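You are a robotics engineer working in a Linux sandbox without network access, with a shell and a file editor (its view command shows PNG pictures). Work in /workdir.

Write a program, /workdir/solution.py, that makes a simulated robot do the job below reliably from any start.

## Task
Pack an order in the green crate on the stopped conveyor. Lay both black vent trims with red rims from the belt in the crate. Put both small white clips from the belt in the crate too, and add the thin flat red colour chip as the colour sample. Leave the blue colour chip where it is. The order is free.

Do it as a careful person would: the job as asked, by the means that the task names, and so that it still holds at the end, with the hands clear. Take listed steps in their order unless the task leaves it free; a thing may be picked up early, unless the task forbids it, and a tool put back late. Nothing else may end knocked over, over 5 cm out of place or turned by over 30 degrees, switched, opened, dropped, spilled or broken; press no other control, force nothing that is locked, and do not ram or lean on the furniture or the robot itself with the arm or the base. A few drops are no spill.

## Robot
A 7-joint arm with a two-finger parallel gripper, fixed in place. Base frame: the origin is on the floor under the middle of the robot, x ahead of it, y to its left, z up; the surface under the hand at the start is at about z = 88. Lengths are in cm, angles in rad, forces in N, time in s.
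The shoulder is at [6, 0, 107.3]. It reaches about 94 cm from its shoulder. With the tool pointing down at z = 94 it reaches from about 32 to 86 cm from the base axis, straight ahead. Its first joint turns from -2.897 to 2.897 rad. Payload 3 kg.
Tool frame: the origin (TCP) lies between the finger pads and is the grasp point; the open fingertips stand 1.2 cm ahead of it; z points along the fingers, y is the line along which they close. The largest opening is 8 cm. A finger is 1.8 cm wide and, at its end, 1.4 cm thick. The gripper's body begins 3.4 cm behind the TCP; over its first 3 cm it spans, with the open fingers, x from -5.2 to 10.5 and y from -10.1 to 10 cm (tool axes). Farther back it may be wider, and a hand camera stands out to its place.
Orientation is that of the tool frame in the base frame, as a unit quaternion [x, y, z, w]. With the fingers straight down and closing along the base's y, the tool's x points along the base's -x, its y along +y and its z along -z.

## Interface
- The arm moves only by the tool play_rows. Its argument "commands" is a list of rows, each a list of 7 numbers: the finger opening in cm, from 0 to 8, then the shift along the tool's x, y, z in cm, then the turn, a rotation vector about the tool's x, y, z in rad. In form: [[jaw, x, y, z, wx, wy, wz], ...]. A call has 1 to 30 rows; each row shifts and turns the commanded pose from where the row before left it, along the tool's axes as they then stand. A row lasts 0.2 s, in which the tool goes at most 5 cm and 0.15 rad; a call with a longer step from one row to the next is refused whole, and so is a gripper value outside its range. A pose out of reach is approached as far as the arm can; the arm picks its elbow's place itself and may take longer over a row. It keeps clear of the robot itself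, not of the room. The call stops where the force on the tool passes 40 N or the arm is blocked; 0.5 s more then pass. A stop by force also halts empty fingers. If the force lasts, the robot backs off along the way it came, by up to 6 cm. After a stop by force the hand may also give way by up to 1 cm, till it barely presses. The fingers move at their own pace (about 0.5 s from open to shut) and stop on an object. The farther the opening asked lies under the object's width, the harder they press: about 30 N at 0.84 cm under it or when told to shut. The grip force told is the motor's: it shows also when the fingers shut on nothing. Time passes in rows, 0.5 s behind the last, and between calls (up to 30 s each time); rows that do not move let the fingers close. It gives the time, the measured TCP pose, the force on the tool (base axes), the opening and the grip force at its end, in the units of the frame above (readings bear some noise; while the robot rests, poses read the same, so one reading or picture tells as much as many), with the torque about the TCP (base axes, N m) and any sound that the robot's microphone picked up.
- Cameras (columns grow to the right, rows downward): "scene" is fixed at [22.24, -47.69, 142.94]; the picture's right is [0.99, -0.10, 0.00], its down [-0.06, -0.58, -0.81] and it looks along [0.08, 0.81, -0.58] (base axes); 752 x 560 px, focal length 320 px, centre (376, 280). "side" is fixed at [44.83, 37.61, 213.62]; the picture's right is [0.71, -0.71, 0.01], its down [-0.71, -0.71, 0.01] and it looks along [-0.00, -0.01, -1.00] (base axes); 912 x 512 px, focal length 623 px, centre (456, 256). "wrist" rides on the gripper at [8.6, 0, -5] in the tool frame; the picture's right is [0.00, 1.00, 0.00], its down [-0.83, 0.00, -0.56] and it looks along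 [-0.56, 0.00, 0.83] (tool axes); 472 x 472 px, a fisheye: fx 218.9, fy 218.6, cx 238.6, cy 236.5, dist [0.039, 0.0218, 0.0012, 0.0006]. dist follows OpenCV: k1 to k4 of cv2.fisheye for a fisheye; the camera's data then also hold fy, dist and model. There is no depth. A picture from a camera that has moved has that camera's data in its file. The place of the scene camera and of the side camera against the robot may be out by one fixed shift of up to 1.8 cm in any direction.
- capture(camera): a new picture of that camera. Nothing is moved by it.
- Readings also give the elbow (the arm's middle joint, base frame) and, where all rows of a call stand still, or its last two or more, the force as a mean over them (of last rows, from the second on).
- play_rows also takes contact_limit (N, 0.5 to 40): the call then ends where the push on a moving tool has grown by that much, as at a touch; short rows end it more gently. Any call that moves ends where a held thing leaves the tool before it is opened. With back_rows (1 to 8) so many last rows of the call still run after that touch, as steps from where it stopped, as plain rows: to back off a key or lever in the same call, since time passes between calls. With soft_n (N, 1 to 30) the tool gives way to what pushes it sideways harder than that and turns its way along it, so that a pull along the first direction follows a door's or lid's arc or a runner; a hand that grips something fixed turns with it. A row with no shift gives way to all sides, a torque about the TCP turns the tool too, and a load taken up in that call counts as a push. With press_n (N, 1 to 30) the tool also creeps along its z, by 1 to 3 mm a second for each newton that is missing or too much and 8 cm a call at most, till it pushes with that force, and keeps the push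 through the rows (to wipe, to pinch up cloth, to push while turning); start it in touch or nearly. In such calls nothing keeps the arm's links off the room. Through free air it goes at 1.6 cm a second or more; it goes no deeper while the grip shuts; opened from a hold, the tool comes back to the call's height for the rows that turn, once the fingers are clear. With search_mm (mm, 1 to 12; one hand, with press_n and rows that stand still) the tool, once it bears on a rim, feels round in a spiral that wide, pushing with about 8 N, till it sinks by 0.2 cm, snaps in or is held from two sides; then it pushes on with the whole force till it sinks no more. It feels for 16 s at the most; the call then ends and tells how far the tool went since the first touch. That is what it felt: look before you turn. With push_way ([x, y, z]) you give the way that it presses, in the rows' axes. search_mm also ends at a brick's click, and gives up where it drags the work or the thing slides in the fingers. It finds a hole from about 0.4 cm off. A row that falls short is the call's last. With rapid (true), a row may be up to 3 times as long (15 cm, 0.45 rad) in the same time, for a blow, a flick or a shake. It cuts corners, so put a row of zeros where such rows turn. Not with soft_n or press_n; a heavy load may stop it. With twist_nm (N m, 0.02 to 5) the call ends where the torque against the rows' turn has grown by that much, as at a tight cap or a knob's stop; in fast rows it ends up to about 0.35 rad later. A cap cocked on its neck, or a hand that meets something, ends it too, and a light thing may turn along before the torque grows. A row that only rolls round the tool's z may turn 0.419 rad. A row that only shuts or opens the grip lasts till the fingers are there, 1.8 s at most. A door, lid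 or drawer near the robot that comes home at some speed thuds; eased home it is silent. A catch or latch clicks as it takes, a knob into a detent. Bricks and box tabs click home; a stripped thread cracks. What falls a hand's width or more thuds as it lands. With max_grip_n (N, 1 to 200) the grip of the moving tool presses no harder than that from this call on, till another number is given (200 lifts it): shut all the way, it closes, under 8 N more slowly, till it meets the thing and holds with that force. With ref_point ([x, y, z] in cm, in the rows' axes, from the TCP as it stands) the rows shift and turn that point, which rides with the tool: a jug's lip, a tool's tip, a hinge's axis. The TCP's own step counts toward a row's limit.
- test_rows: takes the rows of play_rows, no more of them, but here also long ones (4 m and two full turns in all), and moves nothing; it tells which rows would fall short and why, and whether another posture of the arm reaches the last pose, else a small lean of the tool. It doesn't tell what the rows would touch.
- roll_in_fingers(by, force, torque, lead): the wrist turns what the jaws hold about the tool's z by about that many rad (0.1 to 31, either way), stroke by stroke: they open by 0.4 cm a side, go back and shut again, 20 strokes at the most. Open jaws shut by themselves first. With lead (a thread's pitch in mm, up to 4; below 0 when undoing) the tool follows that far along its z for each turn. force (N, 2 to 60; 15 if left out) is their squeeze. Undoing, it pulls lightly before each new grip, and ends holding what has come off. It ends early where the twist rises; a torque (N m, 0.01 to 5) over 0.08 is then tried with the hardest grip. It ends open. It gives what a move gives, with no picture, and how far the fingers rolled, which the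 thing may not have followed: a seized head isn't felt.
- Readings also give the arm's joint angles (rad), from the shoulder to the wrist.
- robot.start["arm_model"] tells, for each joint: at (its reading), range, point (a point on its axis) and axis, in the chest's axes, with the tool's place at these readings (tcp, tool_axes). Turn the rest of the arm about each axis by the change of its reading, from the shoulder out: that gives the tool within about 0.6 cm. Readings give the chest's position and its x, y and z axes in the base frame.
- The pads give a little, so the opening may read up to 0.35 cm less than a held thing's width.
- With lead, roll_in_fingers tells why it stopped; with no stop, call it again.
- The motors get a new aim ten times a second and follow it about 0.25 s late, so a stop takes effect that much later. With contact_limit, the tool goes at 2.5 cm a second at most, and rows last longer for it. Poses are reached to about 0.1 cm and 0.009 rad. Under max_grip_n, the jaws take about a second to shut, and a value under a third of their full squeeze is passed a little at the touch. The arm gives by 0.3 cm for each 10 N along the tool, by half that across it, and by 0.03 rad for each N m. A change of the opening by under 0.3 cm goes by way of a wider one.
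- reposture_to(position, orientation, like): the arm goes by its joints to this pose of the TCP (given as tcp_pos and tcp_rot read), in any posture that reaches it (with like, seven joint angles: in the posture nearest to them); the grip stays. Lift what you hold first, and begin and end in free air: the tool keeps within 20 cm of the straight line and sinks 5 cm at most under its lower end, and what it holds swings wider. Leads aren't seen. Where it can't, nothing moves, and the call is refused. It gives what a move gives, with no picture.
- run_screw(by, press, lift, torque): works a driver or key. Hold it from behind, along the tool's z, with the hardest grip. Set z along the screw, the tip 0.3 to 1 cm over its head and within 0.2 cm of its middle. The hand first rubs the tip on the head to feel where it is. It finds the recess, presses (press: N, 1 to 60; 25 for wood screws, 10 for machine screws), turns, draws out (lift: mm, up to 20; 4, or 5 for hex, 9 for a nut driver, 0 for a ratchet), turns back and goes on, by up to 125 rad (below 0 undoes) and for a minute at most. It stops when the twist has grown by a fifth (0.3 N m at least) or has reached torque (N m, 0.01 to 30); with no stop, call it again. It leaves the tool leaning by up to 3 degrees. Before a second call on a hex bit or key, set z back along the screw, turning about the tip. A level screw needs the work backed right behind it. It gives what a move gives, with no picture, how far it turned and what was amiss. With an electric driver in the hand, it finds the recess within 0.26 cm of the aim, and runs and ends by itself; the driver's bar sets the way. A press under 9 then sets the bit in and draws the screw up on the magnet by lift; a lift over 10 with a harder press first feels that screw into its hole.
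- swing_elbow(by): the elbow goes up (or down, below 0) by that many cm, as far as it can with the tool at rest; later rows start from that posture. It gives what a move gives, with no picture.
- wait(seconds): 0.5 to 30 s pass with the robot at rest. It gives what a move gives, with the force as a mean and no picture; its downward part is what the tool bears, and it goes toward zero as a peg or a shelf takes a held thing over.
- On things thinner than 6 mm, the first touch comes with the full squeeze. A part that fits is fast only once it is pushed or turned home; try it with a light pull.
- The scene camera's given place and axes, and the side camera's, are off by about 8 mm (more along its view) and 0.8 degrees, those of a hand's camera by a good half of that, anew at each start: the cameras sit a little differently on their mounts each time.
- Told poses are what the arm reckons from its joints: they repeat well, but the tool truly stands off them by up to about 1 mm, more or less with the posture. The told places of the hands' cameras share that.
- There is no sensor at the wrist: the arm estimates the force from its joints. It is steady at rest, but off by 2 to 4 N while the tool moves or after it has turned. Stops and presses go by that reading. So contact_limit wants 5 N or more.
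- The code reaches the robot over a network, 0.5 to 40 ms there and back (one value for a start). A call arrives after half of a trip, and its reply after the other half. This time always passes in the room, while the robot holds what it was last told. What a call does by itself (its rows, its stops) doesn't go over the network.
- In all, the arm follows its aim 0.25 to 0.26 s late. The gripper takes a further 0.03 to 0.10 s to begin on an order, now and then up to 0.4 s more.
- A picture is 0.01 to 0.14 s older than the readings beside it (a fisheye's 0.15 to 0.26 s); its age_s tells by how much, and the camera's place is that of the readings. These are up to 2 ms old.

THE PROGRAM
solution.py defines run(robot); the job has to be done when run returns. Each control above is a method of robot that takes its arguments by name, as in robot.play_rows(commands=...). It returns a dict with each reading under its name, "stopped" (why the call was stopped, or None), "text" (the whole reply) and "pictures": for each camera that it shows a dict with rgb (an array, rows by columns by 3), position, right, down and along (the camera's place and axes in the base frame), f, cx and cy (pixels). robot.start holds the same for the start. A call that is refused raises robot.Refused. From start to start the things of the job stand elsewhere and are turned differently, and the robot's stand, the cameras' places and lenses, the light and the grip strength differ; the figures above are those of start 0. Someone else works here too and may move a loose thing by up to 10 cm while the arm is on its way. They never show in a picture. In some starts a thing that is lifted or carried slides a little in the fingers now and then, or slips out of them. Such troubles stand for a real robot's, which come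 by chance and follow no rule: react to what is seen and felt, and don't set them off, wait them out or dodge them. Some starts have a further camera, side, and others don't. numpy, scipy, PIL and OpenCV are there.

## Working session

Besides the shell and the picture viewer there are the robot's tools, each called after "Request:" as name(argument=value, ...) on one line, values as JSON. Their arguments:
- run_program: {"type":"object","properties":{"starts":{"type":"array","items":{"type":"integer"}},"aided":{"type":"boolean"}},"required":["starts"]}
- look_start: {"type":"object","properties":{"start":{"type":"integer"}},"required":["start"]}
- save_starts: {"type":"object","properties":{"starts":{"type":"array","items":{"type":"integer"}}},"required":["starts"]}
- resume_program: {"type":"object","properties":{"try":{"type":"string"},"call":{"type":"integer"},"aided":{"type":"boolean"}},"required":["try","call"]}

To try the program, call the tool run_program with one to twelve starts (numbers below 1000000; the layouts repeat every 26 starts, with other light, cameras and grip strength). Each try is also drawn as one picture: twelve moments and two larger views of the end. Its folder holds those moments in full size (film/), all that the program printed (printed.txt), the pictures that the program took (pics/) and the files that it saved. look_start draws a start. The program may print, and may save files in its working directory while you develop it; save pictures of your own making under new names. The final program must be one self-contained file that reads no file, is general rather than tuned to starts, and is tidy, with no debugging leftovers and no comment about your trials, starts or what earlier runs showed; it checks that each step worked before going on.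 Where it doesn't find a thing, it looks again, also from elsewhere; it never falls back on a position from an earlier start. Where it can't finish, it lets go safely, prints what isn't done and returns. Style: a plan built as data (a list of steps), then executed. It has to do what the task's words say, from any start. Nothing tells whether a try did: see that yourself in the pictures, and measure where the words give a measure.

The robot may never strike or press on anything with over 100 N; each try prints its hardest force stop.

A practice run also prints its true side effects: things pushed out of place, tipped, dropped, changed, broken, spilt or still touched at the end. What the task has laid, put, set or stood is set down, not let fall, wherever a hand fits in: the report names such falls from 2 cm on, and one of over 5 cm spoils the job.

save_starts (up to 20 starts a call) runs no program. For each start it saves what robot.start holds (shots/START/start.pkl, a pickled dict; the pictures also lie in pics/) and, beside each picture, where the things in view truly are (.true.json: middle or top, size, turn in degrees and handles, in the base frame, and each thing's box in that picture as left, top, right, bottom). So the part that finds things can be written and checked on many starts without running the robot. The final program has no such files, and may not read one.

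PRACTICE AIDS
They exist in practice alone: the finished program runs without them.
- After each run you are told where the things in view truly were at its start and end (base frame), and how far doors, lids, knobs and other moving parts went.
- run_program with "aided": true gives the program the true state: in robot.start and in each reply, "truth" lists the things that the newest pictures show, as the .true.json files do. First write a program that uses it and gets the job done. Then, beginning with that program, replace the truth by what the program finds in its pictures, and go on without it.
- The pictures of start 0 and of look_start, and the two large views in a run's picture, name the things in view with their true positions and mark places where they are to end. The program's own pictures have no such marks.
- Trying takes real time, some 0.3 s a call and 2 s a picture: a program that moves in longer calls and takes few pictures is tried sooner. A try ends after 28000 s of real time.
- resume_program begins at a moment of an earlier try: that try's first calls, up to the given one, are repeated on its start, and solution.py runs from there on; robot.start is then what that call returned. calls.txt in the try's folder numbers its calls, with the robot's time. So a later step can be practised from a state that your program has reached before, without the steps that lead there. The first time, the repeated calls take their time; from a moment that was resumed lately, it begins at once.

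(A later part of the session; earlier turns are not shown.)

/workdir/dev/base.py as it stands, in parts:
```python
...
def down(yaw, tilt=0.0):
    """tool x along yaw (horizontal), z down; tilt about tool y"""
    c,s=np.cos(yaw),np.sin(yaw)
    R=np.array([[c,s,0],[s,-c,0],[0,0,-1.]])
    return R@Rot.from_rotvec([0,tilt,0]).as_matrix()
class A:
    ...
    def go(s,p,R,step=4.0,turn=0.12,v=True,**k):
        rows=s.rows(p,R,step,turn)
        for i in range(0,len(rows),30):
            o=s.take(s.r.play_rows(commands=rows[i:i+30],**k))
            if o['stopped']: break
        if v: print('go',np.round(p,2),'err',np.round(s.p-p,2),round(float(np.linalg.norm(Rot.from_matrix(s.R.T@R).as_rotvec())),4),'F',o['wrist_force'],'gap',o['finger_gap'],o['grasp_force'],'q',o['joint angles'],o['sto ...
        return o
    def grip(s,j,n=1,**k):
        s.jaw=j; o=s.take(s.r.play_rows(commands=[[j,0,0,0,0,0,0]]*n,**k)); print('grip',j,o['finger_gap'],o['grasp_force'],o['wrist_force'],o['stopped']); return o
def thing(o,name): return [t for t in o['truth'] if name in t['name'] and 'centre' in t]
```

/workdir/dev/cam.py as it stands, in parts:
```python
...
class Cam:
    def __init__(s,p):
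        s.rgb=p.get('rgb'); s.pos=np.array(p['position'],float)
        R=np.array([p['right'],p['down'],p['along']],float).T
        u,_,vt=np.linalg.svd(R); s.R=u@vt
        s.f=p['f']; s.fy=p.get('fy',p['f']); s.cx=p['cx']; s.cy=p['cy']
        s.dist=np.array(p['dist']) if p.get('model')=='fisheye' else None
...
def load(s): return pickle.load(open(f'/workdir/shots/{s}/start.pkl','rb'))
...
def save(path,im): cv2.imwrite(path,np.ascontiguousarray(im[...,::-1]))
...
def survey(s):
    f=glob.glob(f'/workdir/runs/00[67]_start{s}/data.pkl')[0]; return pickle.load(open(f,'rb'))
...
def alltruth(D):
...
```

View /tmp/a.png

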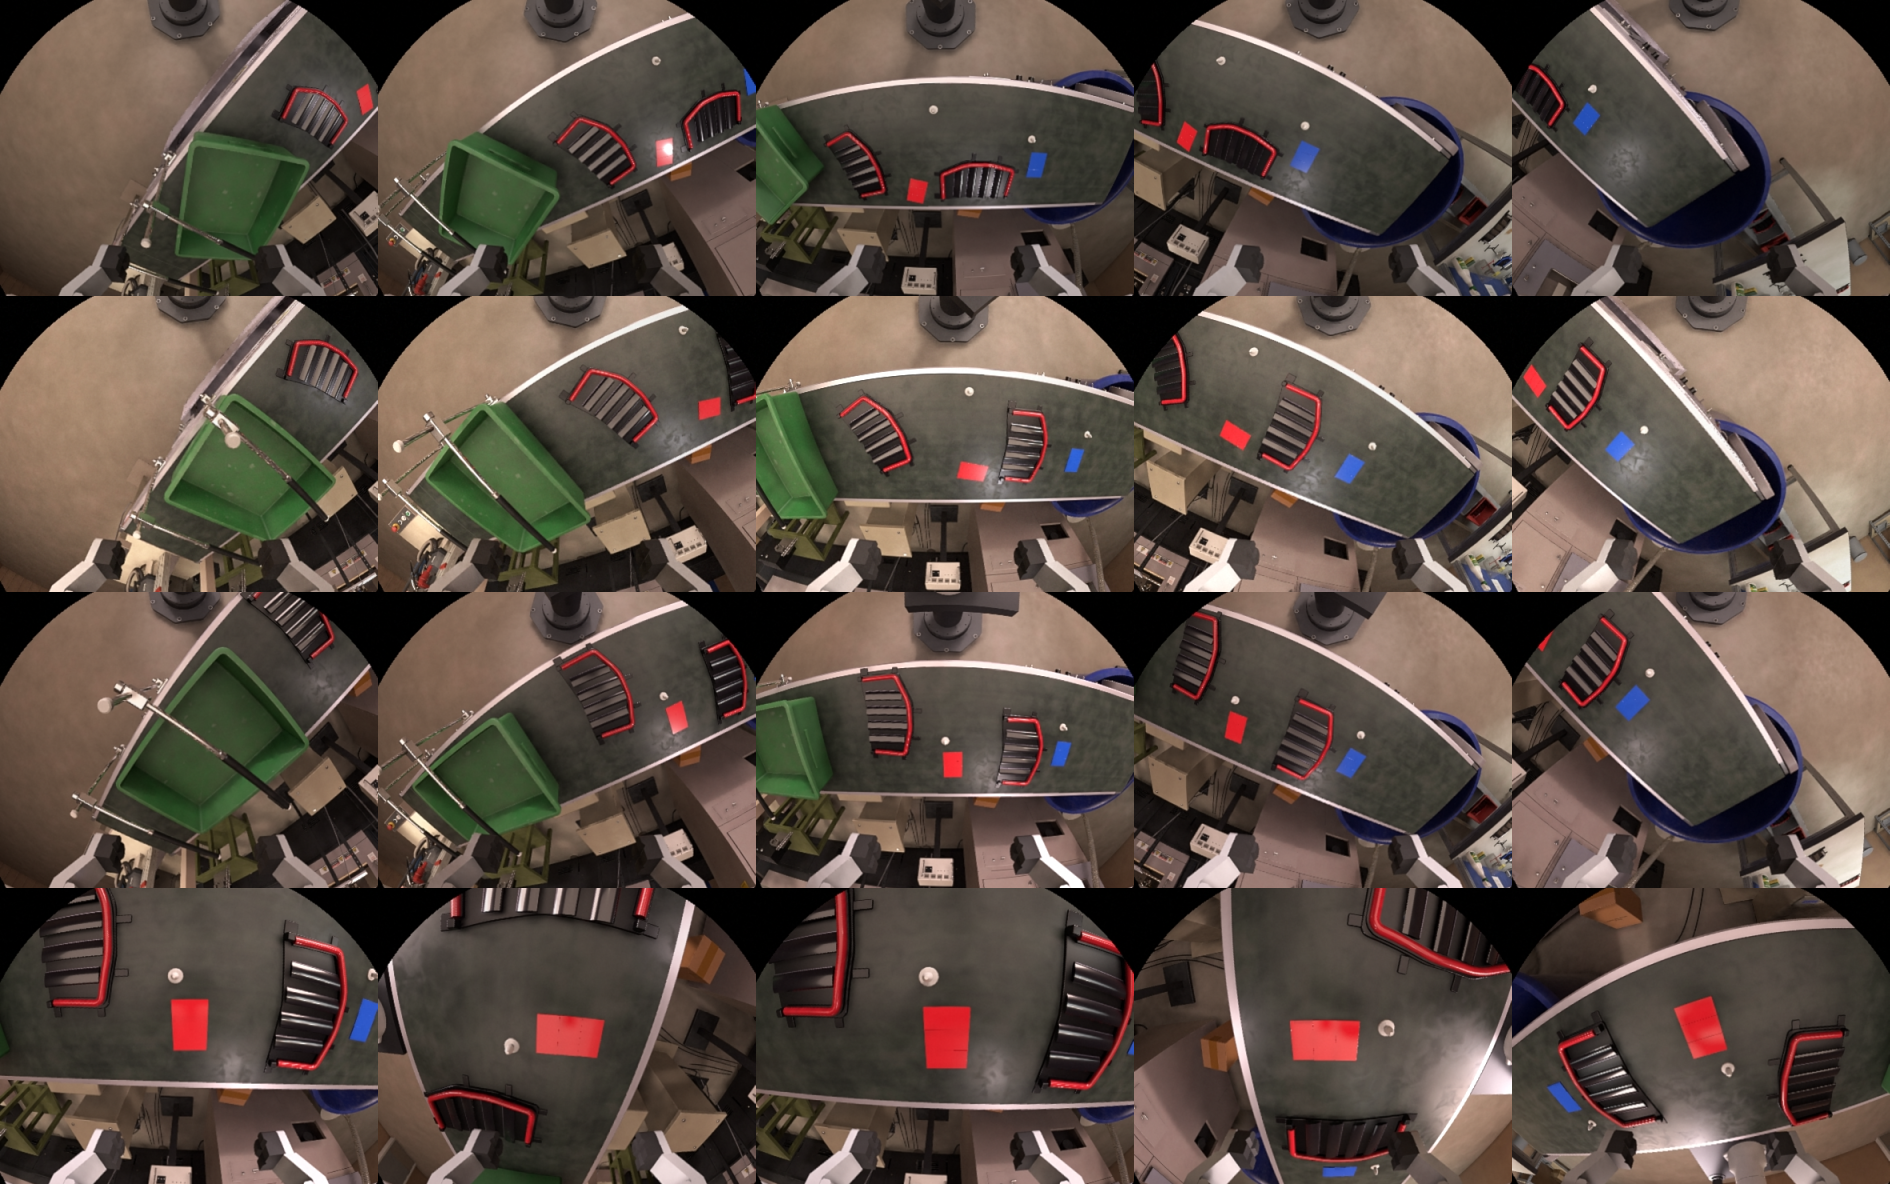

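```bash
cd /workdir/dev; cat > p1_head.py <<'E'
"""Packs two vent trims, two clips and the red colour chip into the green crate.

Lengths are in cm and angles in rad, in the robot's base frame unless said otherwise.
"""
from dataclasses import dataclass, field

import cv2
import numpy as np
from scipy.optimize import least_squares
from scipy.sparse import coo_matrix
from scipy.sparse.csgraph import dijkstra
from scipy.spatial.transform import Rotation

# ---------------------------------------------------------------- shapes of the things
BELT_Z = 88.0
BELT_HALF = 19.25                       # half the width between the two bright rails
CHIP_HALF = np.array([2.75, 4.25])


def turn2(angle):
    c, s = np.cos(angle), np.sin(angle)
    return np.array([[c, -s], [s, c]])


def heading(angle):
    return np.stack([np.cos(angle), np.sin(angle)], -1)


def wrap(angle, period=2 * np.pi):
    return (angle + period / 2) % period - period / 2


def at_height(xy, z):
    xy = np.asarray(xy, float)
    return np.concatenate([xy, np.broadcast_to(np.asarray(z, float)[..., None], xy.shape[:-1] + (1,))], -1)


def box_distance(points, half):
    """Signed distance from points to a box about the origin."""
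    d = np.abs(points) - half
    return np.linalg.norm(np.maximum(d, 0), axis=-1) + np.minimum(d.max(-1), 0)

E
cat > p2_view.py <<'E'

# ---------------------------------------------------------------- pictures
class View:
    """A picture with its camera. mount is a correction (shift, turn) in the camera's axes."""

    def __init__(self, picture, mount=np.zeros(6)):
        self.rgb = np.asarray(picture["rgb"], np.float32)
        self.told_place = np.array(picture["position"], float)
        axes = np.array([picture["right"], picture["down"], picture["along"]], float).T
        self.told_axes = Rotation.from_matrix(axes).as_matrix()
        self.focal = np.array([picture["f"], picture.get("fy", picture["f"])])
        self.centre = np.array([picture["cx"], picture["cy"]])
        self.fisheye = np.array(picture["dist"], float) if picture.get("model") == "fisheye" else None
        self.remount(mount)
        self.usable = self._usable()

    def remount(self, mount):
        self.place = self.told_place + self.told_axes @ mount[:3]
        self.axes = self.told_axes @ Rotation.from_rotvec(mount[3:]).as_matrix()

    def _usable(self):
        """The pixels that show the room: not the border, the lens's rim or the gripper."""
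        height, width = self.rgb.shape[:2]
        v, u = np.mgrid[:height, :width]
        usable = (u > 1) & (v > 1) & (u < width - 2) & (v < height - 2)
        if self.fisheye is not None:
            x, y = (u - self.centre[0]) / self.focal[0], (v - self.centre[1]) / self.focal[1]
            usable &= (np.hypot(x, y) < 1.17) & (y < np.where(np.abs(x) < 0.24, 0.5, 0.21))
        return usable

    def _bend(self, angle):
        return angle * (1 + sum(k * angle ** (2 * i + 2) for i, k in enumerate(self.fisheye)))

    def pixels(self, points):
        local = (np.asarray(points, float) - self.place) @ self.axes
        if self.fisheye is None:
            flat = local[..., :2] / np.maximum(local[..., 2:], 1e-3)
        else:
            off = np.linalg.norm(local[..., :2], axis=-1, keepdims=True) + 1e-9
            flat = local[..., :2] / off * self._bend(np.arctan2(off, local[..., 2:]))
        return np.clip(flat * self.focal + self.centre, -1e4, 1e4)

    def rays(self, pixels):
        flat = (np.asarray(pixels, float) - self.centre) / self.focal
        off = np.linalg.norm(flat, axis=-1, keepdims=True) + 1e-9
        if self.fisheye is None:
            angle = np.arctan(off)
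        else:
            table = np.linspace(0, 1.6, 800)
            angle = np.interp(off, self._bend(table), table)
        return np.concatenate([flat / off * np.sin(angle), np.cos(angle)], -1) @ self.axes.T

    def on_plane(self, pixels, z):
        """Where the pixels' rays meet the level plane at height z."""
        rays = self.rays(pixels)
        fall = np.minimum(rays[..., 2:], -1e-3)
        return self.place[:2] + rays[..., :2] * (z - self.place[2]) / fall

    def sample(self, image, points):
        """The image's values where the points are seen, and whether they are in view."""
        where = self.pixels(points).astype(np.float32)
        grid = where.reshape(-1, where.shape[-2], 2)
        values = cv2.remap(image, grid, None, cv2.INTER_LINEAR)
        seen = cv2.remap(self.usable.astype(np.uint8), grid, None, cv2.INTER_NEAREST) > 0
        return values.reshape(where.shape[:-1] + image.shape[2:]), seen.reshape(where.shape[:-1])

    def excess(self, channel):
        """By how many grey levels a colour channel stands above both others."""
        return self.rgb[..., channel] - np.delete(self.rgb, channel, -1).max(-1)

    def purity(self, channel):
        """The same as a share of the channel's own value, hence nearly free of the light."""
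        smooth = cv2.GaussianBlur(self.rgb, (0, 0), 0.8)
        return (smooth[..., channel] - np.delete(smooth, channel, -1).max(-1)) / (smooth[..., channel] + 10)


RED, GREEN, BLUE = range(3)


def blobs(mask, least):
    """The connected parts of a mask, each as an array of (column, row) pixels."""
    count, labels, stats, _ = cv2.connectedComponentsWithStats(mask.astype(np.uint8))
    return [np.argwhere(labels == i)[:, ::-1] for i in range(1, count) if stats[i, cv2.CC_STAT_AREA] >= least]


@dataclass
class Belt:
    """The belt's middle line: it lies this far from the base, in the direction of facing."""
    facing: float
    distance: float

    def local(self, xy):
        """(across, along) the belt; across counts away from the robot, along to its left."""
        return np.asarray(xy)[..., :2] @ turn2(self.facing) - [self.distance, 0]

    def world(self, across, along):
        return np.stack(np.broadcast_arrays(across + self.distance, along), -1) @ turn2(self.facing).T

    def holds(self, xy, margin=0.0):
        across, along = np.moveaxis(self.local(xy), -1, 0)
        return (np.abs(across) < BELT_HALF - margin) & (np.abs(along) < 115)


def find_belt(views, facings, step):
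    """The dark band between two bright rails that fits the views best, and how well it does."""
    images = [cv2.GaussianBlur(np.log(v.rgb.min(-1) + 12), (0, 0), 0.7) for v in views]
    out, along = np.arange(10, 115, step), np.arange(-70, 71, 2.0)
    width, reach = round(2 * BELT_HALF / step), round(0.75 / step + 0.01)
    best = (None, 0.0)
    for facing in facings:
        points = at_height(Belt(facing, 0).world(out[:, None], along), BELT_Z)
        score = 0
        for view, image in zip(views, images):
            values, seen = view.sample(image, points)
            rise = np.clip(np.roll(values, -reach, 0) - np.roll(values, reach, 0), -0.8, 0.8)
            rise = (rise * (np.roll(seen, -reach, 0) & np.roll(seen, reach, 0))).mean(1)
            score = score + np.maximum(-rise[:-width], 0) + np.maximum(rise[width:], 0)
        score = np.convolve(score, np.ones(2 * reach - 1) / (2 * reach - 1), "same") / len(views)
        if score.max() > best[1]:
            best = (Belt(facing, out[score.argmax()] + BELT_HALF), score.max())
    return best


def chip_outlines(view, colour, belt, z=BELT_Z + 0.15):
    """The four corners, in pixels, of each whole chip of that colour in the view."""
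    found = []
    for blob in blobs((view.purity(colour) > 0.22) & view.usable, 40):
        flat = view.on_plane(blob, z).astype(np.float32)
        middle, size, angle = cv2.minAreaRect(flat)
        if not belt.holds(middle, -1) or np.abs(np.sort(size) - 2 * CHIP_HALF).max() > 1.8:
            continue
        yaw = np.radians(angle) + (np.pi / 2 if size[0] > size[1] else 0)
        corners = fit_rectangle(view, view.excess(colour), np.array(middle), yaw, np.sort(size) / 2, z)
        if corners is not None:
            found.append(view.pixels(at_height(corners, z)))
    return found


def fit_rectangle(view, image, middle, yaw, half, z):
    """Corners of a chip from straight lines through its four edges, or None if it isn't one."""
    across, along, lines = np.linspace(-1.1, 1.1, 45), np.linspace(-0.8, 0.8, 17), []
    for side in range(4):
        out, sideways = heading(yaw + side * np.pi / 2), heading(yaw + (side + 1) * np.pi / 2)
        spots = along * half[1 - side % 2]
        points = middle + (half[side % 2] + across[:, None]) * out + spots[:, None, None] * sideways
        values, seen = view.sample(image, at_height(points, z))
        inside, outside = values[:, :6].mean(1), values[:, -6:].mean(1)
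        good = seen.all(1) & (inside - outside > max(20, 0.5 * np.max(inside - outside)))
        if good.sum() < 8:
            return None
        share = (values[good] - outside[good, None]) / (inside - outside)[good, None]
        edge = half[side % 2] + across[0] + (np.clip(2 * share - 0.5, 0, 1).sum(1) - 0.5) * (across[1] - across[0])
        slope, offset = np.polyfit(spots[good], edge, 1)
        if np.std(edge - offset - slope * spots[good]) > 0.12:
            return None
        lines.append((out - slope * sideways, offset))
    corners = middle + np.array([np.linalg.solve([a[0], b[0]], [a[1], b[1]])
                                 for a, b in zip(lines, lines[1:] + lines[:1])])
    sides = np.linalg.norm(corners - np.roll(corners, 1, 0), axis=1)
    return corners if np.abs(sides - 2 * CHIP_HALF[[1, 0, 1, 0]]).max() < 0.9 else None


def chip_pose(corners):
    """Middle and yaw (of the short sides) of a chip with these corners."""
    long_way = corners[0] - corners[3] + corners[1] - corners[2]
    return np.append(corners.mean(0), np.arctan2(long_way[1], long_way[0]) - np.pi / 2)


def fit_mount(views, belt):
    """The hand camera's mount under which each chip stays put from view to view, and the misfit."""
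    sightings = [(view, colour, outline) for view in views for colour in (RED, BLUE)
                 for outline in chip_outlines(view, colour, belt)]
    if len(sightings) < 5:
        return None, np.inf

    def poses(mount):
        for view in views:
            view.remount(mount)
        return np.array([chip_pose(view.on_plane(outline, BELT_Z + 0.15)) for view, _, outline in sightings])

    start, places, which = poses(np.zeros(6)), [], []
    for (_, colour, _), pose in zip(sightings, start):
        near = [i for i, (c, p) in enumerate(places) if c == colour and np.linalg.norm(p[:2] - pose[:2]) < 3]
        which.append(near[0] if near else len(places))
        places += [] if near else [(colour, pose)]
    ranges = np.array([np.sum((at_height(p[:2], BELT_Z) - v.place) ** 2) / (v.place[2] - BELT_Z)
                       for (v, _, _), p in zip(sightings, start)])
    noise = (0.03 + 0.001 * ranges)[:, None] * [1, 1, 0.2]

    def misfit(x):
        miss = poses(x[:6]) - x[6:].reshape(-1, 3)[which]
        miss[:, 2] = wrap(miss[:, 2], np.pi)
        return np.append(miss / noise, x[:6] / np.repeat([0.5, 0.008], 3))

    x = np.append(np.zeros(6), [p for _, p in places])
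    for loss in ("soft_l1", "cauchy"):
        x = least_squares(misfit, x, loss=loss, f_scale=2.0, x_scale="jac").x
    return x[:6], np.median(np.abs(misfit(x)[:-6]))

E
cat > mk.sh <<'E'
#!/bin/bash
cd /workdir/dev; cat p[0-9]*_*.py > sol.py
E
chmod +x mk.sh; ./mk.sh; cat > t_cal.py <<'E'
from sol import *
import cam, pickle, time
np.set_printoptions(precision=2,suppress=True,linewidth=200)
out={}
for s in cam.SURV:
    t0=time.time()
    D=cam.survey(s); V=[View(d['pic']) for d in D]; T=cam.alltruth(D)
    belt,sc=find_belt(V[:5],np.radians(np.arange(-100,100,1.5)),0.5)
    mount,mis=fit_mount(V,belt)
    belt,sc=find_belt(V[:5],belt.facing+np.radians(np.arange(-2,2.01,.2)),0.25)
    errs=[]
    for col,nm in ((RED,'red colour'),(BLUE,'blue')):
        t=[t for t in T if nm in t['name']]
        if not t: continue
        errs.append(np.array([chip_pose(v.on_plane(o,88.15))[:2]-t[0]['centre'][:2] for v in V for o in chip_outlines(v,col,belt)]).reshape(-1,2))
    print(s,'belt %.1f %.2f %.2f'%(np.degrees(belt.facing),belt.distance,sc),'mount',mount[:3],np.degrees(mount[3:]),'mis %.2f'%mis,[len(e) for e in errs],'err',errs[0].mean(0),'max %.2f'%max(np.abs(e).max() for e in errs if len(e)),'%.1fs'%(time.time()-t0))
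    out[s]=(belt.facing,belt.distance,mount)
pickle.dump(out,open('cal.pkl','wb'))
E
python3 t_cal.py
```

```text
52 belt 45.1 65.75 0.70 mount [-0.17  0.29 -0.28] [-0.35  0.1   0.01] mis 0.22 [7, 3] err [-0.1   0.04] max 0.16 5.1s
53 belt 0.1 60.75 0.66 mount [-0.05 -0.34 -0.14] [-0.14  0.53  0.21] mis 0.17 [8, 4] err [-0.08 -0.01] max 0.12 5.3s
54 belt -0.0 55.75 0.72 mount [ 0.08  0.27 -0.04] [-0.2   0.24 -0.21] mis 0.26 [8, 5] err [0.06 0.04] max 0.11 4.8s
55 belt 0.1 65.75 0.66 mount [ 0.01 -0.33  0.63] [-0.4  -0.12  0.17] mis 0.24 [6, 3] err [ 0.13 -0.09] max 0.19 4.9s
56 belt -44.9 65.75 0.79 mount [ 0.02 -0.31  0.05] [-0.03 -0.26  0.1 ] mis 0.20 [8, 3] err [0.03 0.02] max 0.12 5.1s
57 belt 0.1 56.00 0.68 mount [-0.18 -0.29 -0.13] [-0.31 -0.01 -0.16] mis 0.19 [8, 2] err [ 0.09 -0.03] max 0.14 4.6s
58 belt 0.2 40.75 0.77 mount [ 0.22 -0.6  -0.22] [-0.15  0.56 -0.76] mis 0.25 [9, 6] err [ 0.05 -0.09] max 0.22 5.2s
59 belt 45.1 60.75 0.64 mount [-0.32 -0.25 -0.52] [0.37 0.27 0.05] mis 0.26 [9, 6] err [-0.02  0.07] max 0.19 5.3s
60 belt 45.1 65.75 0.69 mount [-0.03 -0.1   0.78] [-0.6   0.13 -0.01] mis 0.26 [8, 5] err [-0.    0.11] max 0.32 4.3s
61 belt 45.1 56.00 0.66 mount [-0.42 -0.04 -0.44] [ 0.61  0.03 -0.03] mis 0.21 [6, 4] err [0.06 0.12] max 0.16 4.4s
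62 belt 45.1 55.75 0.75 mount [-0.22 -0.03  0.18] [-0.13  0.35  0.44] mis 0.21 [8] err [-0.14 -0.05] max 0.17 3.3s
63 belt 45.1 65.75 0.62 mount [0.05 0.34 1.53] [-0.23  0.09  0.12] mis 0.28 [8, 5] err [ 0.09 -0.09] max 0.15 5.8s
64 belt 45.1 61.00 0.75 mount [0.1  0.01 1.37] [-0.17 -0.32 -0.08] mis 0.25 [9, 3] err [0.18 0.03] max 0.35 5.5s
65 belt 45.1 60.75 0.71 mount [-0.13  0.4   0.57] [ 0.37 -0.11  0.43] mis 0.30 [8, 4] err [-0.1  0.1] max 0.24 4.8s
66 belt 45.1 60.75 0.63 mount [ 0.11  0.14 -0.49] [-0.43  0.02  0.  ] mis 0.23 [9, 4] err [-0.05  0.11] max 0.17 5.4s
67 belt -44.9 60.75 0.76 mount [ 0.17 -0.18  0.22] [0.14 0.12 0.18] mis 0.31 [8, 6] err [-0.13  0.04] max 0.26 5.1s
69 belt 0.1 60.75 0.70 mount [-0.18  0.2  -0.3 ] [-0.06 -0.17  0.33] mis 0.25 [9, 5] err [-0.04  0.15] max 0.27 5.0s
70 belt 45.1 55.75 0.78 mount [ 0.27 -0.36 -0.62] [ 0.16 -0.32  0.18] mis 0.25 [8, 2] err [-0.05 -0.11] max 0.14 5.3s
71 belt 44.9 55.75 0.77 mount [-0.12  0.03 -0.78] [-0.14  0.11 -0.22] mis 0.28 [8, 6] err [0.05 0.02] max 0.09 6.2s
72 belt 0.1 55.75 0.77 mount [ 0.07 -0.03  0.34] [-0.25  0.16 -0.37] mis 0.22 [8, 4] err [-0.11  0.08] max 0.20 5.8s
74 belt 45.1 65.75 0.69 mount [0.22 0.02 0.61] [-0.04 -0.22 -0.22] mis 0.24 [9, 5] err [ 0.04 -0.16] max 0.19 6.1s
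75 belt 45.0 60.75 0.70 mount [-0.05 -0.21  1.63] [0.46 0.29 0.  ] mis 0.23 [8, 5] err [0.16 0.04] max 0.27 5.5s
```

```bash
cd /workdir/dev; sed -i 's|x\[:6\] / np.repeat(\[0.5, 0.008\], 3)|x[:6] / [0.4, 0.4, 0.8, 0.008, 0.008, 0.008]|' p2_view.py; ./mk.sh; cat > t_trim.py <<'E'
from sol import *
import cam, pickle, time
cal=pickle.load(open('cal.pkl','rb'))
res=.05; gx,gy=np.meshgrid(np.arange(-10,10,res),np.arange(15,-15,-res)); G=np.stack([gx,gy],-1)
acc={}; 
for s in cam.SURV:
    D=cam.survey(s); V=[View(d['pic'],cal[s][2]) for d in D]; T=cam.alltruth(D)
    belt=Belt(*cal[s][:2])
    tr=sorted([t for t in T if 'vent' in t['name']],key=lambda t:belt.local(t['centre'])[1])
    for k,t in enumerate(tr):
        P=G@turn2(np.radians(t['yaw'])).T+t['centre'][:2]
        for v in V:
            c=np.array(t['centre']); d=v.place-c
            if np.hypot(*d[:2])>0.9*d[2]: continue
            for z in (88.3,89.6):
                im,seen=v.sample(v.rgb,at_height(P,z))
                a=acc.setdefault((k,z),[0,0]); a[0]=a[0]+im*seen[...,None]; a[1]=a[1]+seen[...,None]*1.
ims=[]
for key in ((0,88.3),(0,89.6),(1,89.6)):
    a=acc[key]; im=(255*(a[0]/np.maximum(a[1],1)/255)**.6).astype(np.uint8).copy()
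    for x in range(-10,11):
        for y in range(-15,16): cv2.circle(im,(int((x+10)/res),int((15-y)/res)),2 if x%5==0 and y%5==0 else 0,(0,255,255),-1)
    ims.append(im)
cam.save('/tmp/a.png',cv2.resize(np.hstack(ims),None,fx=1.3,fy=1.3))
pickle.dump(acc,open('acc.pkl','wb'))
E
python3 t_trim.py
```

```text
(no output)
```

View /tmp/a.png

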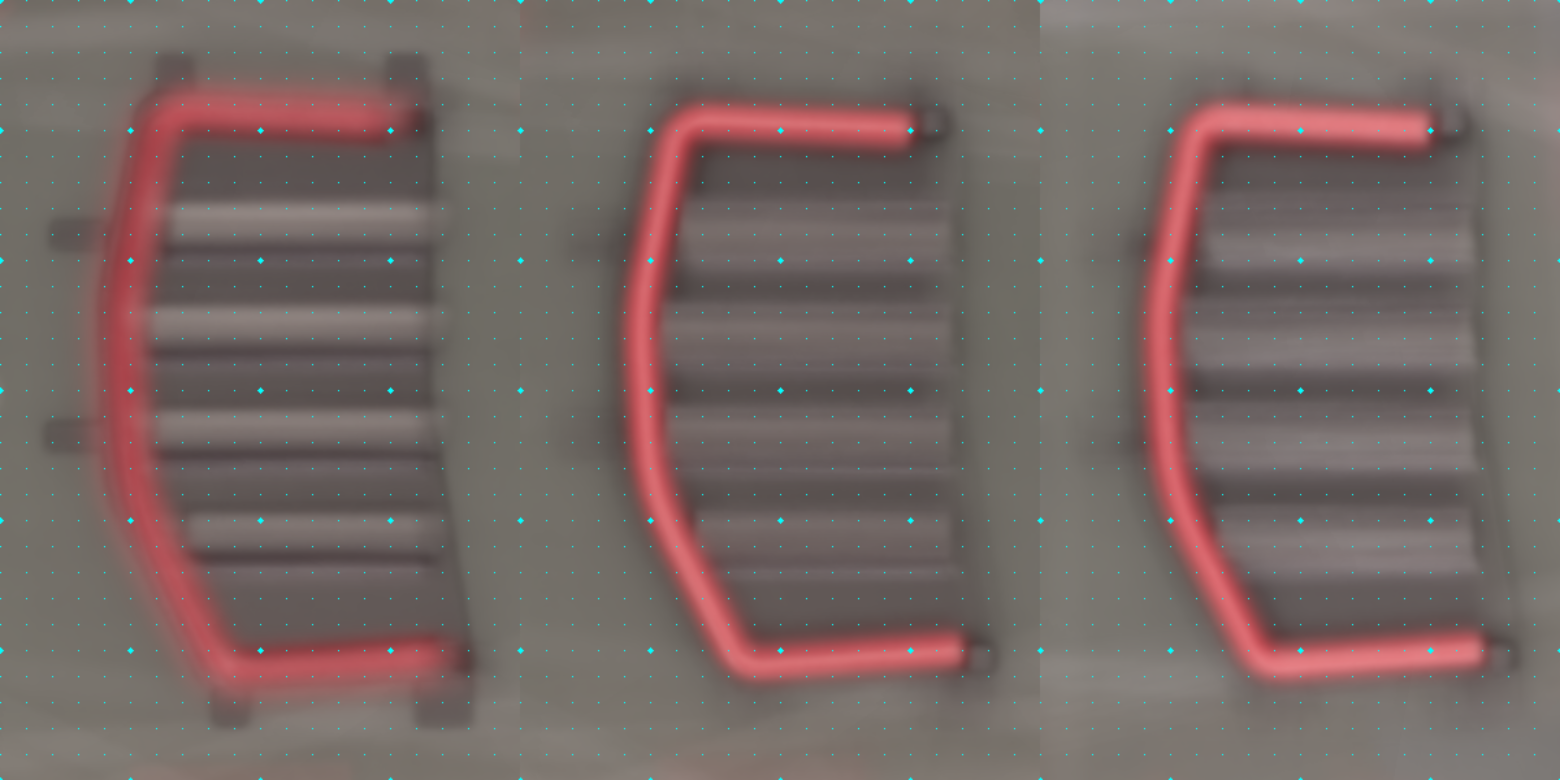

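```bash
cd /workdir/dev; python3 - <<'E'
s=open('p1_head.py').read()
s=s.replace('''CHIP_HALF = np.array([2.75, 4.25])
''','''CHIP_HALF = np.array([2.75, 4.25])
CLIP_PROFILE = ((0.0, 1.1), (0.3, 1.1), (0.35, 0.45), (1.9, 0.45), (2.3, 0.2))     # (height, radius)

# A trim in its own frame: the middle line of its red rim, and its outline with the tabs.
RIM_LINE = np.array([(5.0, 9.96), (-3.1, 10.4), (-3.85, 10.0), (-4.15, 8.85), (-5.27, 3.5), (-5.35, 1.9),
                     (-5.08, -2.3), (-4.4, -4.6), (-1.55, -10.2), (-0.96, -10.6), (7.04, -10.0)])
RIM_Z = 1.6
TRIM_OUTLINE = np.array([(6.4, 13), (-4.0, 13), (-8.3, 6.6), (-8.3, -2.4), (-1.9, -13), (8.3, -13), (8.3, -9.5)])
TRIM_HEIGHT = 2.0

# The crate's outside as (height, half length, half width, corner radius), and its inside.
CRATE_SLICES = ((0.0, 18.5, 13.5, 1.5), (11.0, 20.0, 15.0, 2.2), (12.0, 20.0, 15.0, 2.2))
CRATE_HALF = np.array([20.0, 15.0])
CRATE_INNER = np.array([18.25, 13.25])
CRATE_HEIGHT, CRATE_FLOOR = 12.0, 0.4

# The guide rods that reach across the belt from posts at its near side.
ROD_Z, ROD_RADIUS, POST_TOP = 109.4, 0.9, 118.5
ROD_FROM, ROD_SLEEVE, ROD_TO = -23.5, -6.0, 13.5
''')
s+='''
def along_line(corners, step):
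    """Evenly spread points on a polyline."""
    lengths = np.append(0, np.cumsum(np.linalg.norm(np.diff(corners, axis=0), axis=1)))
    spots = np.linspace(0, lengths[-1], int(np.ceil(lengths[-1] / step)) + 1)
    return np.stack([np.interp(spots, lengths, column) for column in np.transpose(corners)], -1)


def rigid(place, axes):
    """A pose (or many) as a 4 x 4 matrix."""
    pose = np.zeros(np.broadcast_shapes(np.shape(place)[:-1], np.shape(axes)[:-2]) + (4, 4))
    pose[..., :3, :3], pose[..., :3, 3], pose[..., 3, 3] = axes, place, 1
    return pose


def lying(x, y, yaw, z=BELT_Z):
    """The pose of a thing that lies level; its frame's origin is on its underside."""
    return rigid([x, y, z], Rotation.from_rotvec([0, 0, yaw]).as_matrix())


def carried(pose, points):
    """Points given in a pose's frame, in the base frame."""
    return np.asarray(points, float) @ np.swapaxes(pose[..., :3, :3], -1, -2) + pose[..., None, :3, 3]


def yaw_of(pose):
    return np.arctan2(pose[..., 1, 0], pose[..., 0, 0])

'''
open('p1_head.py','w').write(s)
E
cat > p3_find.py <<'E'

RIM_POINTS = along_line(RIM_LINE, 0.7)[1:-1]
RIM_NORMALS = np.gradient(RIM_POINTS, axis=0) @ turn2(np.pi / 2)
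RIM_NORMALS /= np.linalg.norm(RIM_NORMALS, axis=1, keepdims=True)


def belt_map(view, image, belt, z, cell):
    """The image laid out flat over the belt at height z: values, what is seen, and the grid."""
    grid = belt.world(np.arange(-30, 30, cell)[:, None], np.arange(-115, 115, cell))
    return *view.sample(image, at_height(grid, z)), grid


def find_trims(view, belt, z=BELT_Z):
    """The poses of the trims that lie face up at about that height."""
    cell, size = 0.5, 28
    red, seen, grid = belt_map(view, np.clip(view.purity(RED) * 4 - 0.8, 0, 1), belt, z + RIM_Z, cell)
    red = cv2.GaussianBlur(red * (seen & belt.holds(grid, -5)), (0, 0), 0.7)
    yaws, scores = np.radians(np.arange(0, 360, 5)), []
    for yaw in yaws:
        kernel = np.zeros((2 * size + 1,) * 2, np.float32)
        for offset, weight in ((0, 1), (1.8, -0.5), (-1.8, -0.5)):
            cells = np.round((RIM_POINTS + offset * RIM_NORMALS) @ turn2(yaw - belt.facing).T / cell).astype(int)
            np.add.at(kernel, tuple(cells.T + size), weight / len(RIM_POINTS))
        scores.append(cv2.filter2D(red, -1, kernel, borderType=cv2.BORDER_CONSTANT))
    best, which, found = np.max(scores, 0), np.argmax(scores, 0), []
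    while best.max() > 0.3:
        at = np.unravel_index(best.argmax(), best.shape)
        pose, share = fit_trim([view], lying(*grid[at], yaws[which[at]], z))
        if share > 0.65:
            found.append(pose)
        best[np.linalg.norm(grid - grid[at], axis=-1) < (11 if share > 0.65 else 4)] = 0
    return found


def fit_trim(views, pose, leeway=(0.03, 0.002)):
    """Draws a trim's pose onto the red rim in the views; also gives the share of the rim that fits.

    leeway tells how far its height and its tilt may be from those of the given pose.
    """
    images = [cv2.GaussianBlur(view.excess(RED), (0, 0), 0.6) / (view.rgb[..., RED] + 40) for view in views]
    middle = np.array([0, 0, RIM_Z])

    def moved(x):
        axes = Rotation.from_rotvec(x[3:]).as_matrix()
        return pose @ rigid(x[:3] + middle - axes @ middle, axes)

    def misfit(x):
        now = moved(x)
        eyes, rays = (places - now[:3, 3]) @ now[:3, :3], directions @ now[:3, :3]
        hits = eyes[:, :2] + rays[:, :2] * (RIM_Z - eyes[:, 2:]) / rays[:, 2:]
        miss = np.sum((hits - RIM_POINTS[index]) * RIM_NORMALS[index], 1)
        return np.append(miss / 0.12, x / [5, 5, leeway[0], leeway[1], leeway[1], 1])

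    x = np.zeros(6)
    for reach in (2.4, 1.6, 1.4):
        across = np.linspace(-reach, reach, 41)
        points = at_height(RIM_POINTS[:, None] + across[:, None] * RIM_NORMALS[:, None], RIM_Z)
        sightings = []
        for view, image in zip(views, images):
            values, seen = view.sample(image, carried(moved(x), points))
            for i, row in enumerate(values):
                band = np.flatnonzero(row > 0.45 * row.max())
                whole = row.max() > 0.2 and 0 < band[0] and band[-1] < len(row) - 1
                if whole and seen[i, band[0] - 1:band[-1] + 2].all() and 0.5 < np.ptp(across[band]) < 2.2:
                    spot = carried(moved(x), points[i, band[[0, -1]]]).mean(0)
                    sightings.append((i, view.place, spot - view.place))
        if len(sightings) < 10:
            return pose, 0.0
        index, places, directions = map(np.array, zip(*sightings))
        x = least_squares(misfit, x, loss="soft_l1", x_scale="jac").x
    return moved(x), len(set(index[np.abs(misfit(x)[:-6]) < 2.5])) / len(RIM_POINTS)


def crate_border(view):
    """Rays along the border of what is crate green in the view."""
    green = (view.purity(GREEN) > 0.2) & view.usable
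    green = cv2.morphologyEx(green.astype(np.uint8), cv2.MORPH_OPEN, np.ones((3, 3), np.uint8))
    inner = cv2.erode(view.usable.astype(np.uint8), np.ones((7, 7), np.uint8))
    contours = [c[:, 0] for c in cv2.findContours(green, cv2.RETR_EXTERNAL, cv2.CHAIN_APPROX_NONE)[0]
                if cv2.contourArea(c) > 300]
    border = np.concatenate(contours + [np.zeros((0, 2), int)])[::3]
    rays = view.rays(border[inner[border[:, 1], border[:, 0]] > 0])
    return rays[rays[:, 2] < -0.35]


def fit_crate(views, belt, guess=None):
    """The crate's pose from its outline in the views, and how many of its sides bear that out."""
    borders = [crate_border(view) for view in views]
    eyes = np.concatenate([np.tile(view.place, (len(rays), 1)) for view, rays in zip(views, borders)])
    rays = np.concatenate(borders)
    hits = np.array([eyes[:, :2] + rays[:, :2] * (BELT_Z + z - eyes[:, 2:]) / rays[:, 2:] for z, *_ in CRATE_SLICES])
    hits = hits[:, belt.holds(hits[-1], -10)]
    if hits.shape[1] < 40:
        return None, 0
    halves, radii = np.array(CRATE_SLICES)[:, None, 1:3], np.array(CRATE_SLICES)[:, 3:]

    def misfit(x):
        return (box_distance((hits - x[:2]) @ turn2(x[2]), halves - radii[..., None]) - radii).min(0)

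    def settle(x):
        for scale in (3.0, 0.8, 0.25):
            fit = least_squares(misfit, x, loss="cauchy", f_scale=scale, x_scale=[1, 1, 0.05], max_nfev=25)
            x = fit.x
        return fit.cost, x

    starts = [np.append(np.median(hits[-1], 0), yaw) for yaw in np.arange(8) * np.pi / 8]
    starts += [] if guess is None else [np.append(guess[:2, 3], yaw_of(guess))]
    x = min(map(settle, starts), key=lambda fit: fit[0])[1]
    local = ((hits[-1] - x[:2]) @ turn2(x[2]))[np.abs(misfit(x)) < 0.5]
    sides = sum(np.sum((sign * local[:, axis] > CRATE_HALF[axis] - 6) &
                       (np.abs(local[:, 1 - axis]) < CRATE_HALF[1 - axis] - 5)) >= 6
                for axis in (0, 1) for sign in (-1, 1))
    return lying(*x), sides


def rod_evidence(views, belt, along):
    """For each place along the belt, how clearly a rod's dark sleeve crosses over it there."""
    grid = belt.world(np.arange(ROD_SLEEVE + 1.5, ROD_TO - 1.5, 0.5)[:, None], along)
    cell, total, weight = along[1] - along[0], 0, 0.5
    for view in views:
        shade, seen = view.sample(np.log(view.rgb.max(-1) + 10), at_height(grid, ROD_Z))
        slant = np.linalg.norm(at_height(grid, ROD_Z)[0] - view.place, axis=-1) / (view.place[2] - ROD_Z)
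        half = np.round(ROD_RADIUS * np.hypot(1, (along - belt.local(view.place)[1]) / (view.place[2] - ROD_Z))
                        / cell).astype(int)
        at = np.arange(len(along))

        def beside(image, cells):
            return image[:, np.clip(at + cells, 0, len(along) - 1)]

        edge = round(0.45 / cell)
        steps = [beside(shade, side * (half + edge)) - beside(shade, side * (half - edge)) for side in (-1, 1)]
        good = beside(seen, half + edge) & beside(seen, -half - edge) & (slant < 3)
        total = total + (np.clip(np.minimum(*steps), -0.2, 0.6) * good).mean(0)
        weight = weight + good.mean(0)
    return total / weight


def find_rods(views, belt):
    """The places along the belt at which rods cross it."""
    along = np.arange(-110, 110, 0.15)
    evidence, found = np.convolve(rod_evidence(views, belt, along), np.ones(5) / 5, "same"), []
    while evidence.max() > 0.12:
        near = np.abs(along - along[evidence.argmax()]) < 6
        found.append((np.average(along[near], weights=np.maximum(evidence[near] - 0.7 * evidence.max(), 0)), evidence.max()))
        evidence[near] = 0
    return found

E
./mk.sh; cat > t_find.py <<'E'
from sol import *
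import cam, pickle, time
np.set_printoptions(precision=2,suppress=True,linewidth=200)
cal=pickle.load(open('cal.pkl','rb')); lay={}
for s in cam.SURV:
    D=cam.survey(s); V=[View(d['pic'],cal[s][2]) for d in D]; T=cam.alltruth(D); belt=Belt(*cal[s][:2])
    t0=time.time(); E=[]
    for v in V:
        for p in find_trims(v,belt):
            t=min([t for t in T if 'vent' in t['name']],key=lambda t:np.linalg.norm(p[:2,3]-t['centre'][:2]))
            E.append([*((p[:2,3]-t['centre'][:2])@p[:2,:2]),np.degrees(wrap(yaw_of(p)-np.radians(t['yaw'])))])
    E=np.array(E); t1=time.time()
    c,sides=fit_crate(V[:5],belt); t=[t for t in T if 'crate' in t['name']][0]; t2=time.time()
    rods=find_rods(V[:5],belt)
    print(s,s%26,'trim',len(E),E.mean(0),np.abs(E).max(0),'crate',c[:2,3]-t['centre'][:2],'%.1f'%np.degrees(wrap(yaw_of(c)-np.radians(t['yaw']),np.pi)),sides,'at',belt.local(t['centre']),'%.0f'%np.degrees(wrap(yaw_of(c)-belt.facing-np.pi/2,np.pi)),'rods',np.array(rods).ravel(),'%.1f %.1f'%(t1-t0,t2-t1))
E
python3 t_find.py
```

```text
52 0 trim 11 [-0.19 -0.07 -0.65] [0.34 0.18 1.06] crate [-0.09  0.25] -0.4 3 at [ -2.31 -31.36] 4 rods [-51.68   0.15] 15.3 0.5
53 1 trim 14 [-0.1   0.03 -0.28] [0.18 0.31 0.88] crate [0.11 0.03] 1.0 3 at [  1.39 -36.41] -46 rods [-74.28   0.13 -51.81   0.12] 19.2 1.1
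54 2 trim 9 [ 0.    0.04 -0.31] [0.27 0.15 1.1 ] crate [0.35 0.06] -0.4 4 at [ -5.25 -50.3 ] 7 rods [-56.56   0.21 -79.03   0.16] 16.1 0.5
55 3 trim 11 [-0.12  0.03 -0.34] [0.24 0.24 1.16] crate [ 1.4  -0.39] -0.3 2 at [  2.42 -14.42] 90 rods [] 14.7 0.6
56 4 trim 12 [-0.18 -0.01 -0.49] [0.36 0.33 1.01] crate [ 0.2 -0. ] -0.2 3 at [ -0.38 -60.22] 29 rods [] 16.0 0.4
57 5 trim 8 [ 0.02  0.07 -0.42] [0.13 0.13 0.8 ] crate [0.66 0.17] -1.6 3 at [ -3.83 -17.59] 3 rods [-56.8    0.18 -79.31   0.13] 15.6 1.2
58 6 trim 9 [ 0.09  0.1  -0.26] [0.2  0.22 0.62] crate [-0.45 -1.02] 2.0 2 at [  2.45 -58.35] -32 rods [-56.97   0.21] 16.9 0.8
59 7 trim 13 [-0.15 -0.   -0.44] [0.27 0.15 1.1 ] crate [ 0.13 -0.56] 1.1 2 at [ -0.94 -49.81] -65 rods [] 16.9 0.7
60 8 trim 8 [-0.13  0.09 -0.56] [0.3  0.34 1.15] crate [0.5  0.52] -0.8 3 at [ -0.23 -59.51] -85 rods [-51.71   0.26] 15.9 0.8
61 9 trim 4 [-0.11 -0.03 -0.5 ] [0.21 0.17 1.16] crate [0.72 1.38] -0.2 2 at [ -0.3  -53.34] -48 rods [-61.68   0.15 -84.11   0.12] 17.7 0.8
62 10 trim 8 [ 0.03  0.22 -0.55] [0.32 0.3  0.89] crate [ 0.12 -0.11] -0.1 3 at [  0.58 -53.27] -8 rods [-51.72   0.2  -74.26   0.12] 17.9 0.7
63 11 trim 6 [-0.17  0.16  0.27] [0.25 0.3  0.75] crate [0.22 0.3 ] -1.4 3 at [  1.22 -34.06] -79 rods [] 17.2 0.8
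64 12 trim 8 [ 0.03  0.15 -0.48] [0.15 0.22 1.06] crate [ 0.2  -0.03] -0.0 4 at [ -2.18 -49.53] -4 rods [-46.87   0.31 -69.59   0.12] 15.8 0.7
65 13 trim 15 [-0.06  0.04 -0.67] [0.25 0.23 1.06] crate [-0.16  0.31] -0.5 3 at [  0.78 -35.53] 25 rods [] 15.6 0.8
66 14 trim 7 [-0.07  0.07 -0.42] [0.29 0.23 1.11] crate [0.17 0.16] 1.3 2 at [  0.06 -41.05] -51 rods [-56.74   0.15 -79.02   0.13] 14.9 0.6
67 15 trim 10 [ 0.04  0.03 -0.27] [0.25 0.39 0.81] crate [-0.24 -0.05] 1.0 4 at [  4.07 -51.87] 19 rods [-46.83   0.3  -69.51   0.16] 13.9 0.4
69 17 trim 11 [-0.22 -0.11 -0.54] [0.42 0.22 1.32] crate [-0.36  0.31] 0.0 4 at [  3.26 -49.81] -11 rods [-46.53   0.25 -69.13   0.17] 15.6 0.4
70 18 trim 8 [-0.01 -0.06 -0.51] [0.18 0.15 1.11] crate [ 0.29 -0.14] 1.2 3 at [ -2.38 -49.59] 30 rods [-51.8    0.22 -74.5    0.12] 16.3 1.3
71 19 trim 14 [-0.06 -0.01 -0.43] [0.27 0.1  0.94] crate [ 1.34 -0.02] 1.1 3 at [ -1.57 -51.45] 43 rods [-56.53   0.27 -79.     0.13] 15.4 0.7
72 20 trim 8 [-0.17 -0.13 -0.41] [0.37 0.22 0.81] crate [ 0.1  -0.07] 0.6 2 at [ -2.35 -57.69] -3 rods [-51.73   0.22] 14.4 0.5
74 22 trim 11 [-0.18  0.18 -0.29] [0.28 0.31 0.83] crate [ 0.13 -0.06] -1.2 4 at [ -3.48 -53.  ] 20 rods [-51.95   0.22] 14.5 0.6
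75 23 trim 5 [-0.04  0.08 -0.24] [0.21 0.22 0.87] crate [0.33 0.22] -1.3 3 at [ -4.96 -44.62] 1 rods [-84.83   0.14] 16.0 0.7
```

```bash
cd /workdir
cat dev/base.py > solution.py; cat >> solution.py <<'E'
def run(robot):
    a=A(robot); Q=[]
    def touch(label,p0,p1,R,step=0.15):
        a.go(p0,R,v=False); a.go(np.array(p0)+0.2*(np.array(p1)-p0)/np.linalg.norm(np.array(p1)-p0),R,v=False)
        o=a.go(p1,R,step=step,v=False,contact_limit=6); print(label,np.round(a.p,2),'hit' if o['stopped'] else 'free',file=log); Q.append((a.p,a.R,a.q,o['elbow'])); a.go(p0,R,v=False)
    log=open('log.txt','w')
    def crate():
        o=robot.capture(camera='side'); t=thing(o,'crate')[0]; return np.array(t['centre']),np.radians(t['yaw'])
    a.go([60,-14,115],down(np.pi),v=False); a.grip(0)
    c,yaw=crate(); print(c,yaw,file=log)
    touch('floor',[c[0],c[1],92],[c[0],c[1],89],down(np.pi),0.12)
    a.go([c[0],c[1],106],down(np.pi),v=False)
    touch('rimtop',[c[0]-19.2,c[1],103],[c[0]-19.2,c[1],100],down(np.pi),0.12)
    for name,ty,d,z,dist in (('+y',np.pi,(0,1),90.3,4.5),('-y',np.pi,(0,-1),90.3,4.5),('+y',np.pi,(0,1),95,5),('-y',np.pi,(0,-1),95,5),
                           ('+x',np.pi,(-1,0),90.3,10),('+x',np.pi,(-1,0),94,10),('finger y',np.pi,(0,1),99.5,13.5),('finger y',np.pi,(0,-1),99.5,13.5),
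                           ('-x',np.pi/2,(0,-1),90.3,11.5),('-x',np.pi/2,(0,-1),95,11.5),('+y long',np.pi/2,(1,0),90.3,9.5),('-y long',np.pi/2,(-1,0),90.3,9.5)):
        c,yaw=crate(); d=np.array([*d,0.]); R=down(ty); p=np.array([c[0],c[1],z])
        if ty<3: p=p+[0,-1.5,0]
        a.go([a.p[0],a.p[1],106],a.R,v=False); a.go([p[0],p[1],106],R,v=False); a.go(p,R,v=False)
        goal=np.array([c[0],c[1],z])+d*dist+(p-[c[0],c[1],z])*(1-np.abs(d))
        o=a.go(goal,R,step=0.4,v=False); e=a.p.copy(); a.go(p,R,v=False)
        c2,y2=crate(); print(name,'z',z,'F',o['wrist_force'],'shift',c2-c,'%.0f'%np.degrees(y2),'contact at %.2f'%((e-c2)@d),file=log)
    a.go([a.p[0],a.p[1],124],a.R,v=False)
    a.go([62,-42,124],down(np.pi),v=False)
    touch('finger-rod',[62,-53,109.6],[62,-56,109.6],down(np.pi))
    for name,ty in (('-y',np.pi),('+x',1.5*np.pi),('+y',2*np.pi-0.9),('+y',2*np.pi-0.45),('-x',np.pi/2)):
        R=down(ty)
        a.go([62,-42,a.p[2]],a.R,v=False);a.go([62,-40,124],a.R,v=False)
        if name=='-x': a.go([62,-40,124],down(1.3*np.pi),v=False);a.go([62,-40,124],down(np.pi),v=False)
        a.go([62,-40,124],R,v=False)
        for z in (104,101.5,100,98.5,97,95,92.5,90.3):
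            a.go([62,-41,z],R,v=False)
            touch(f'{name} yaw {np.degrees(ty):.0f}',[62,-41,z],[62,-54,z],R,0.25)
    log.close(); import pickle; pickle.dump(Q,open('q.pkl','wb'))
E
```

```text
(no output)
```

Request:
run_program(starts=[55], aided=true)

```text
start 55: the program ran to its end; ended at 632 s after 345 calls; force stops 2, the hardest at 48 N; side effects: none; picture: runs/008_start55/film.png
truly, at the start (base frame, cm): white trim clip middle [60.2, 25.3, 89.1], turned -148.0 degrees; green crate middle [68.2, -14.3, 94.0], turned 180.0 degrees; white trim clip middle [53.0, 57.6, 89.1], turned -90.0 degrees; red colour chip middle [80.6, 43.8, 88.1], turned -37.0 degrees; red-rimmed vent trim middle [59.4, 42.9, 89.0], turned 104.0 degrees; good crate top [68.2, -14.3, 88.4], turned 180.0 degrees; red-rimmed vent trim middle [64.0, 12.4, 89.0], turned -90.0 degrees
truly, at the end (base frame, cm): white trim clip middle [60.2, 25.3, 89.1], turned -148.0 degrees; green crate middle [66.0, -15.3, 94.0], turned 179.0 degrees; white trim clip middle [53.0, 57.6, 89.1], turned -90.0 degrees; red colour chip middle [80.6, 43.8, 88.1], turned -37.0 degrees; red-rimmed vent trim middle [59.4, 42.9, 89.0], turned 104.0 degrees; red-rimmed vent trim middle [64.0, 12.4, 89.0], turned -90.0 degrees
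grip 0 0.0 17.5 [0.0, 0.5, 1.4] None
```

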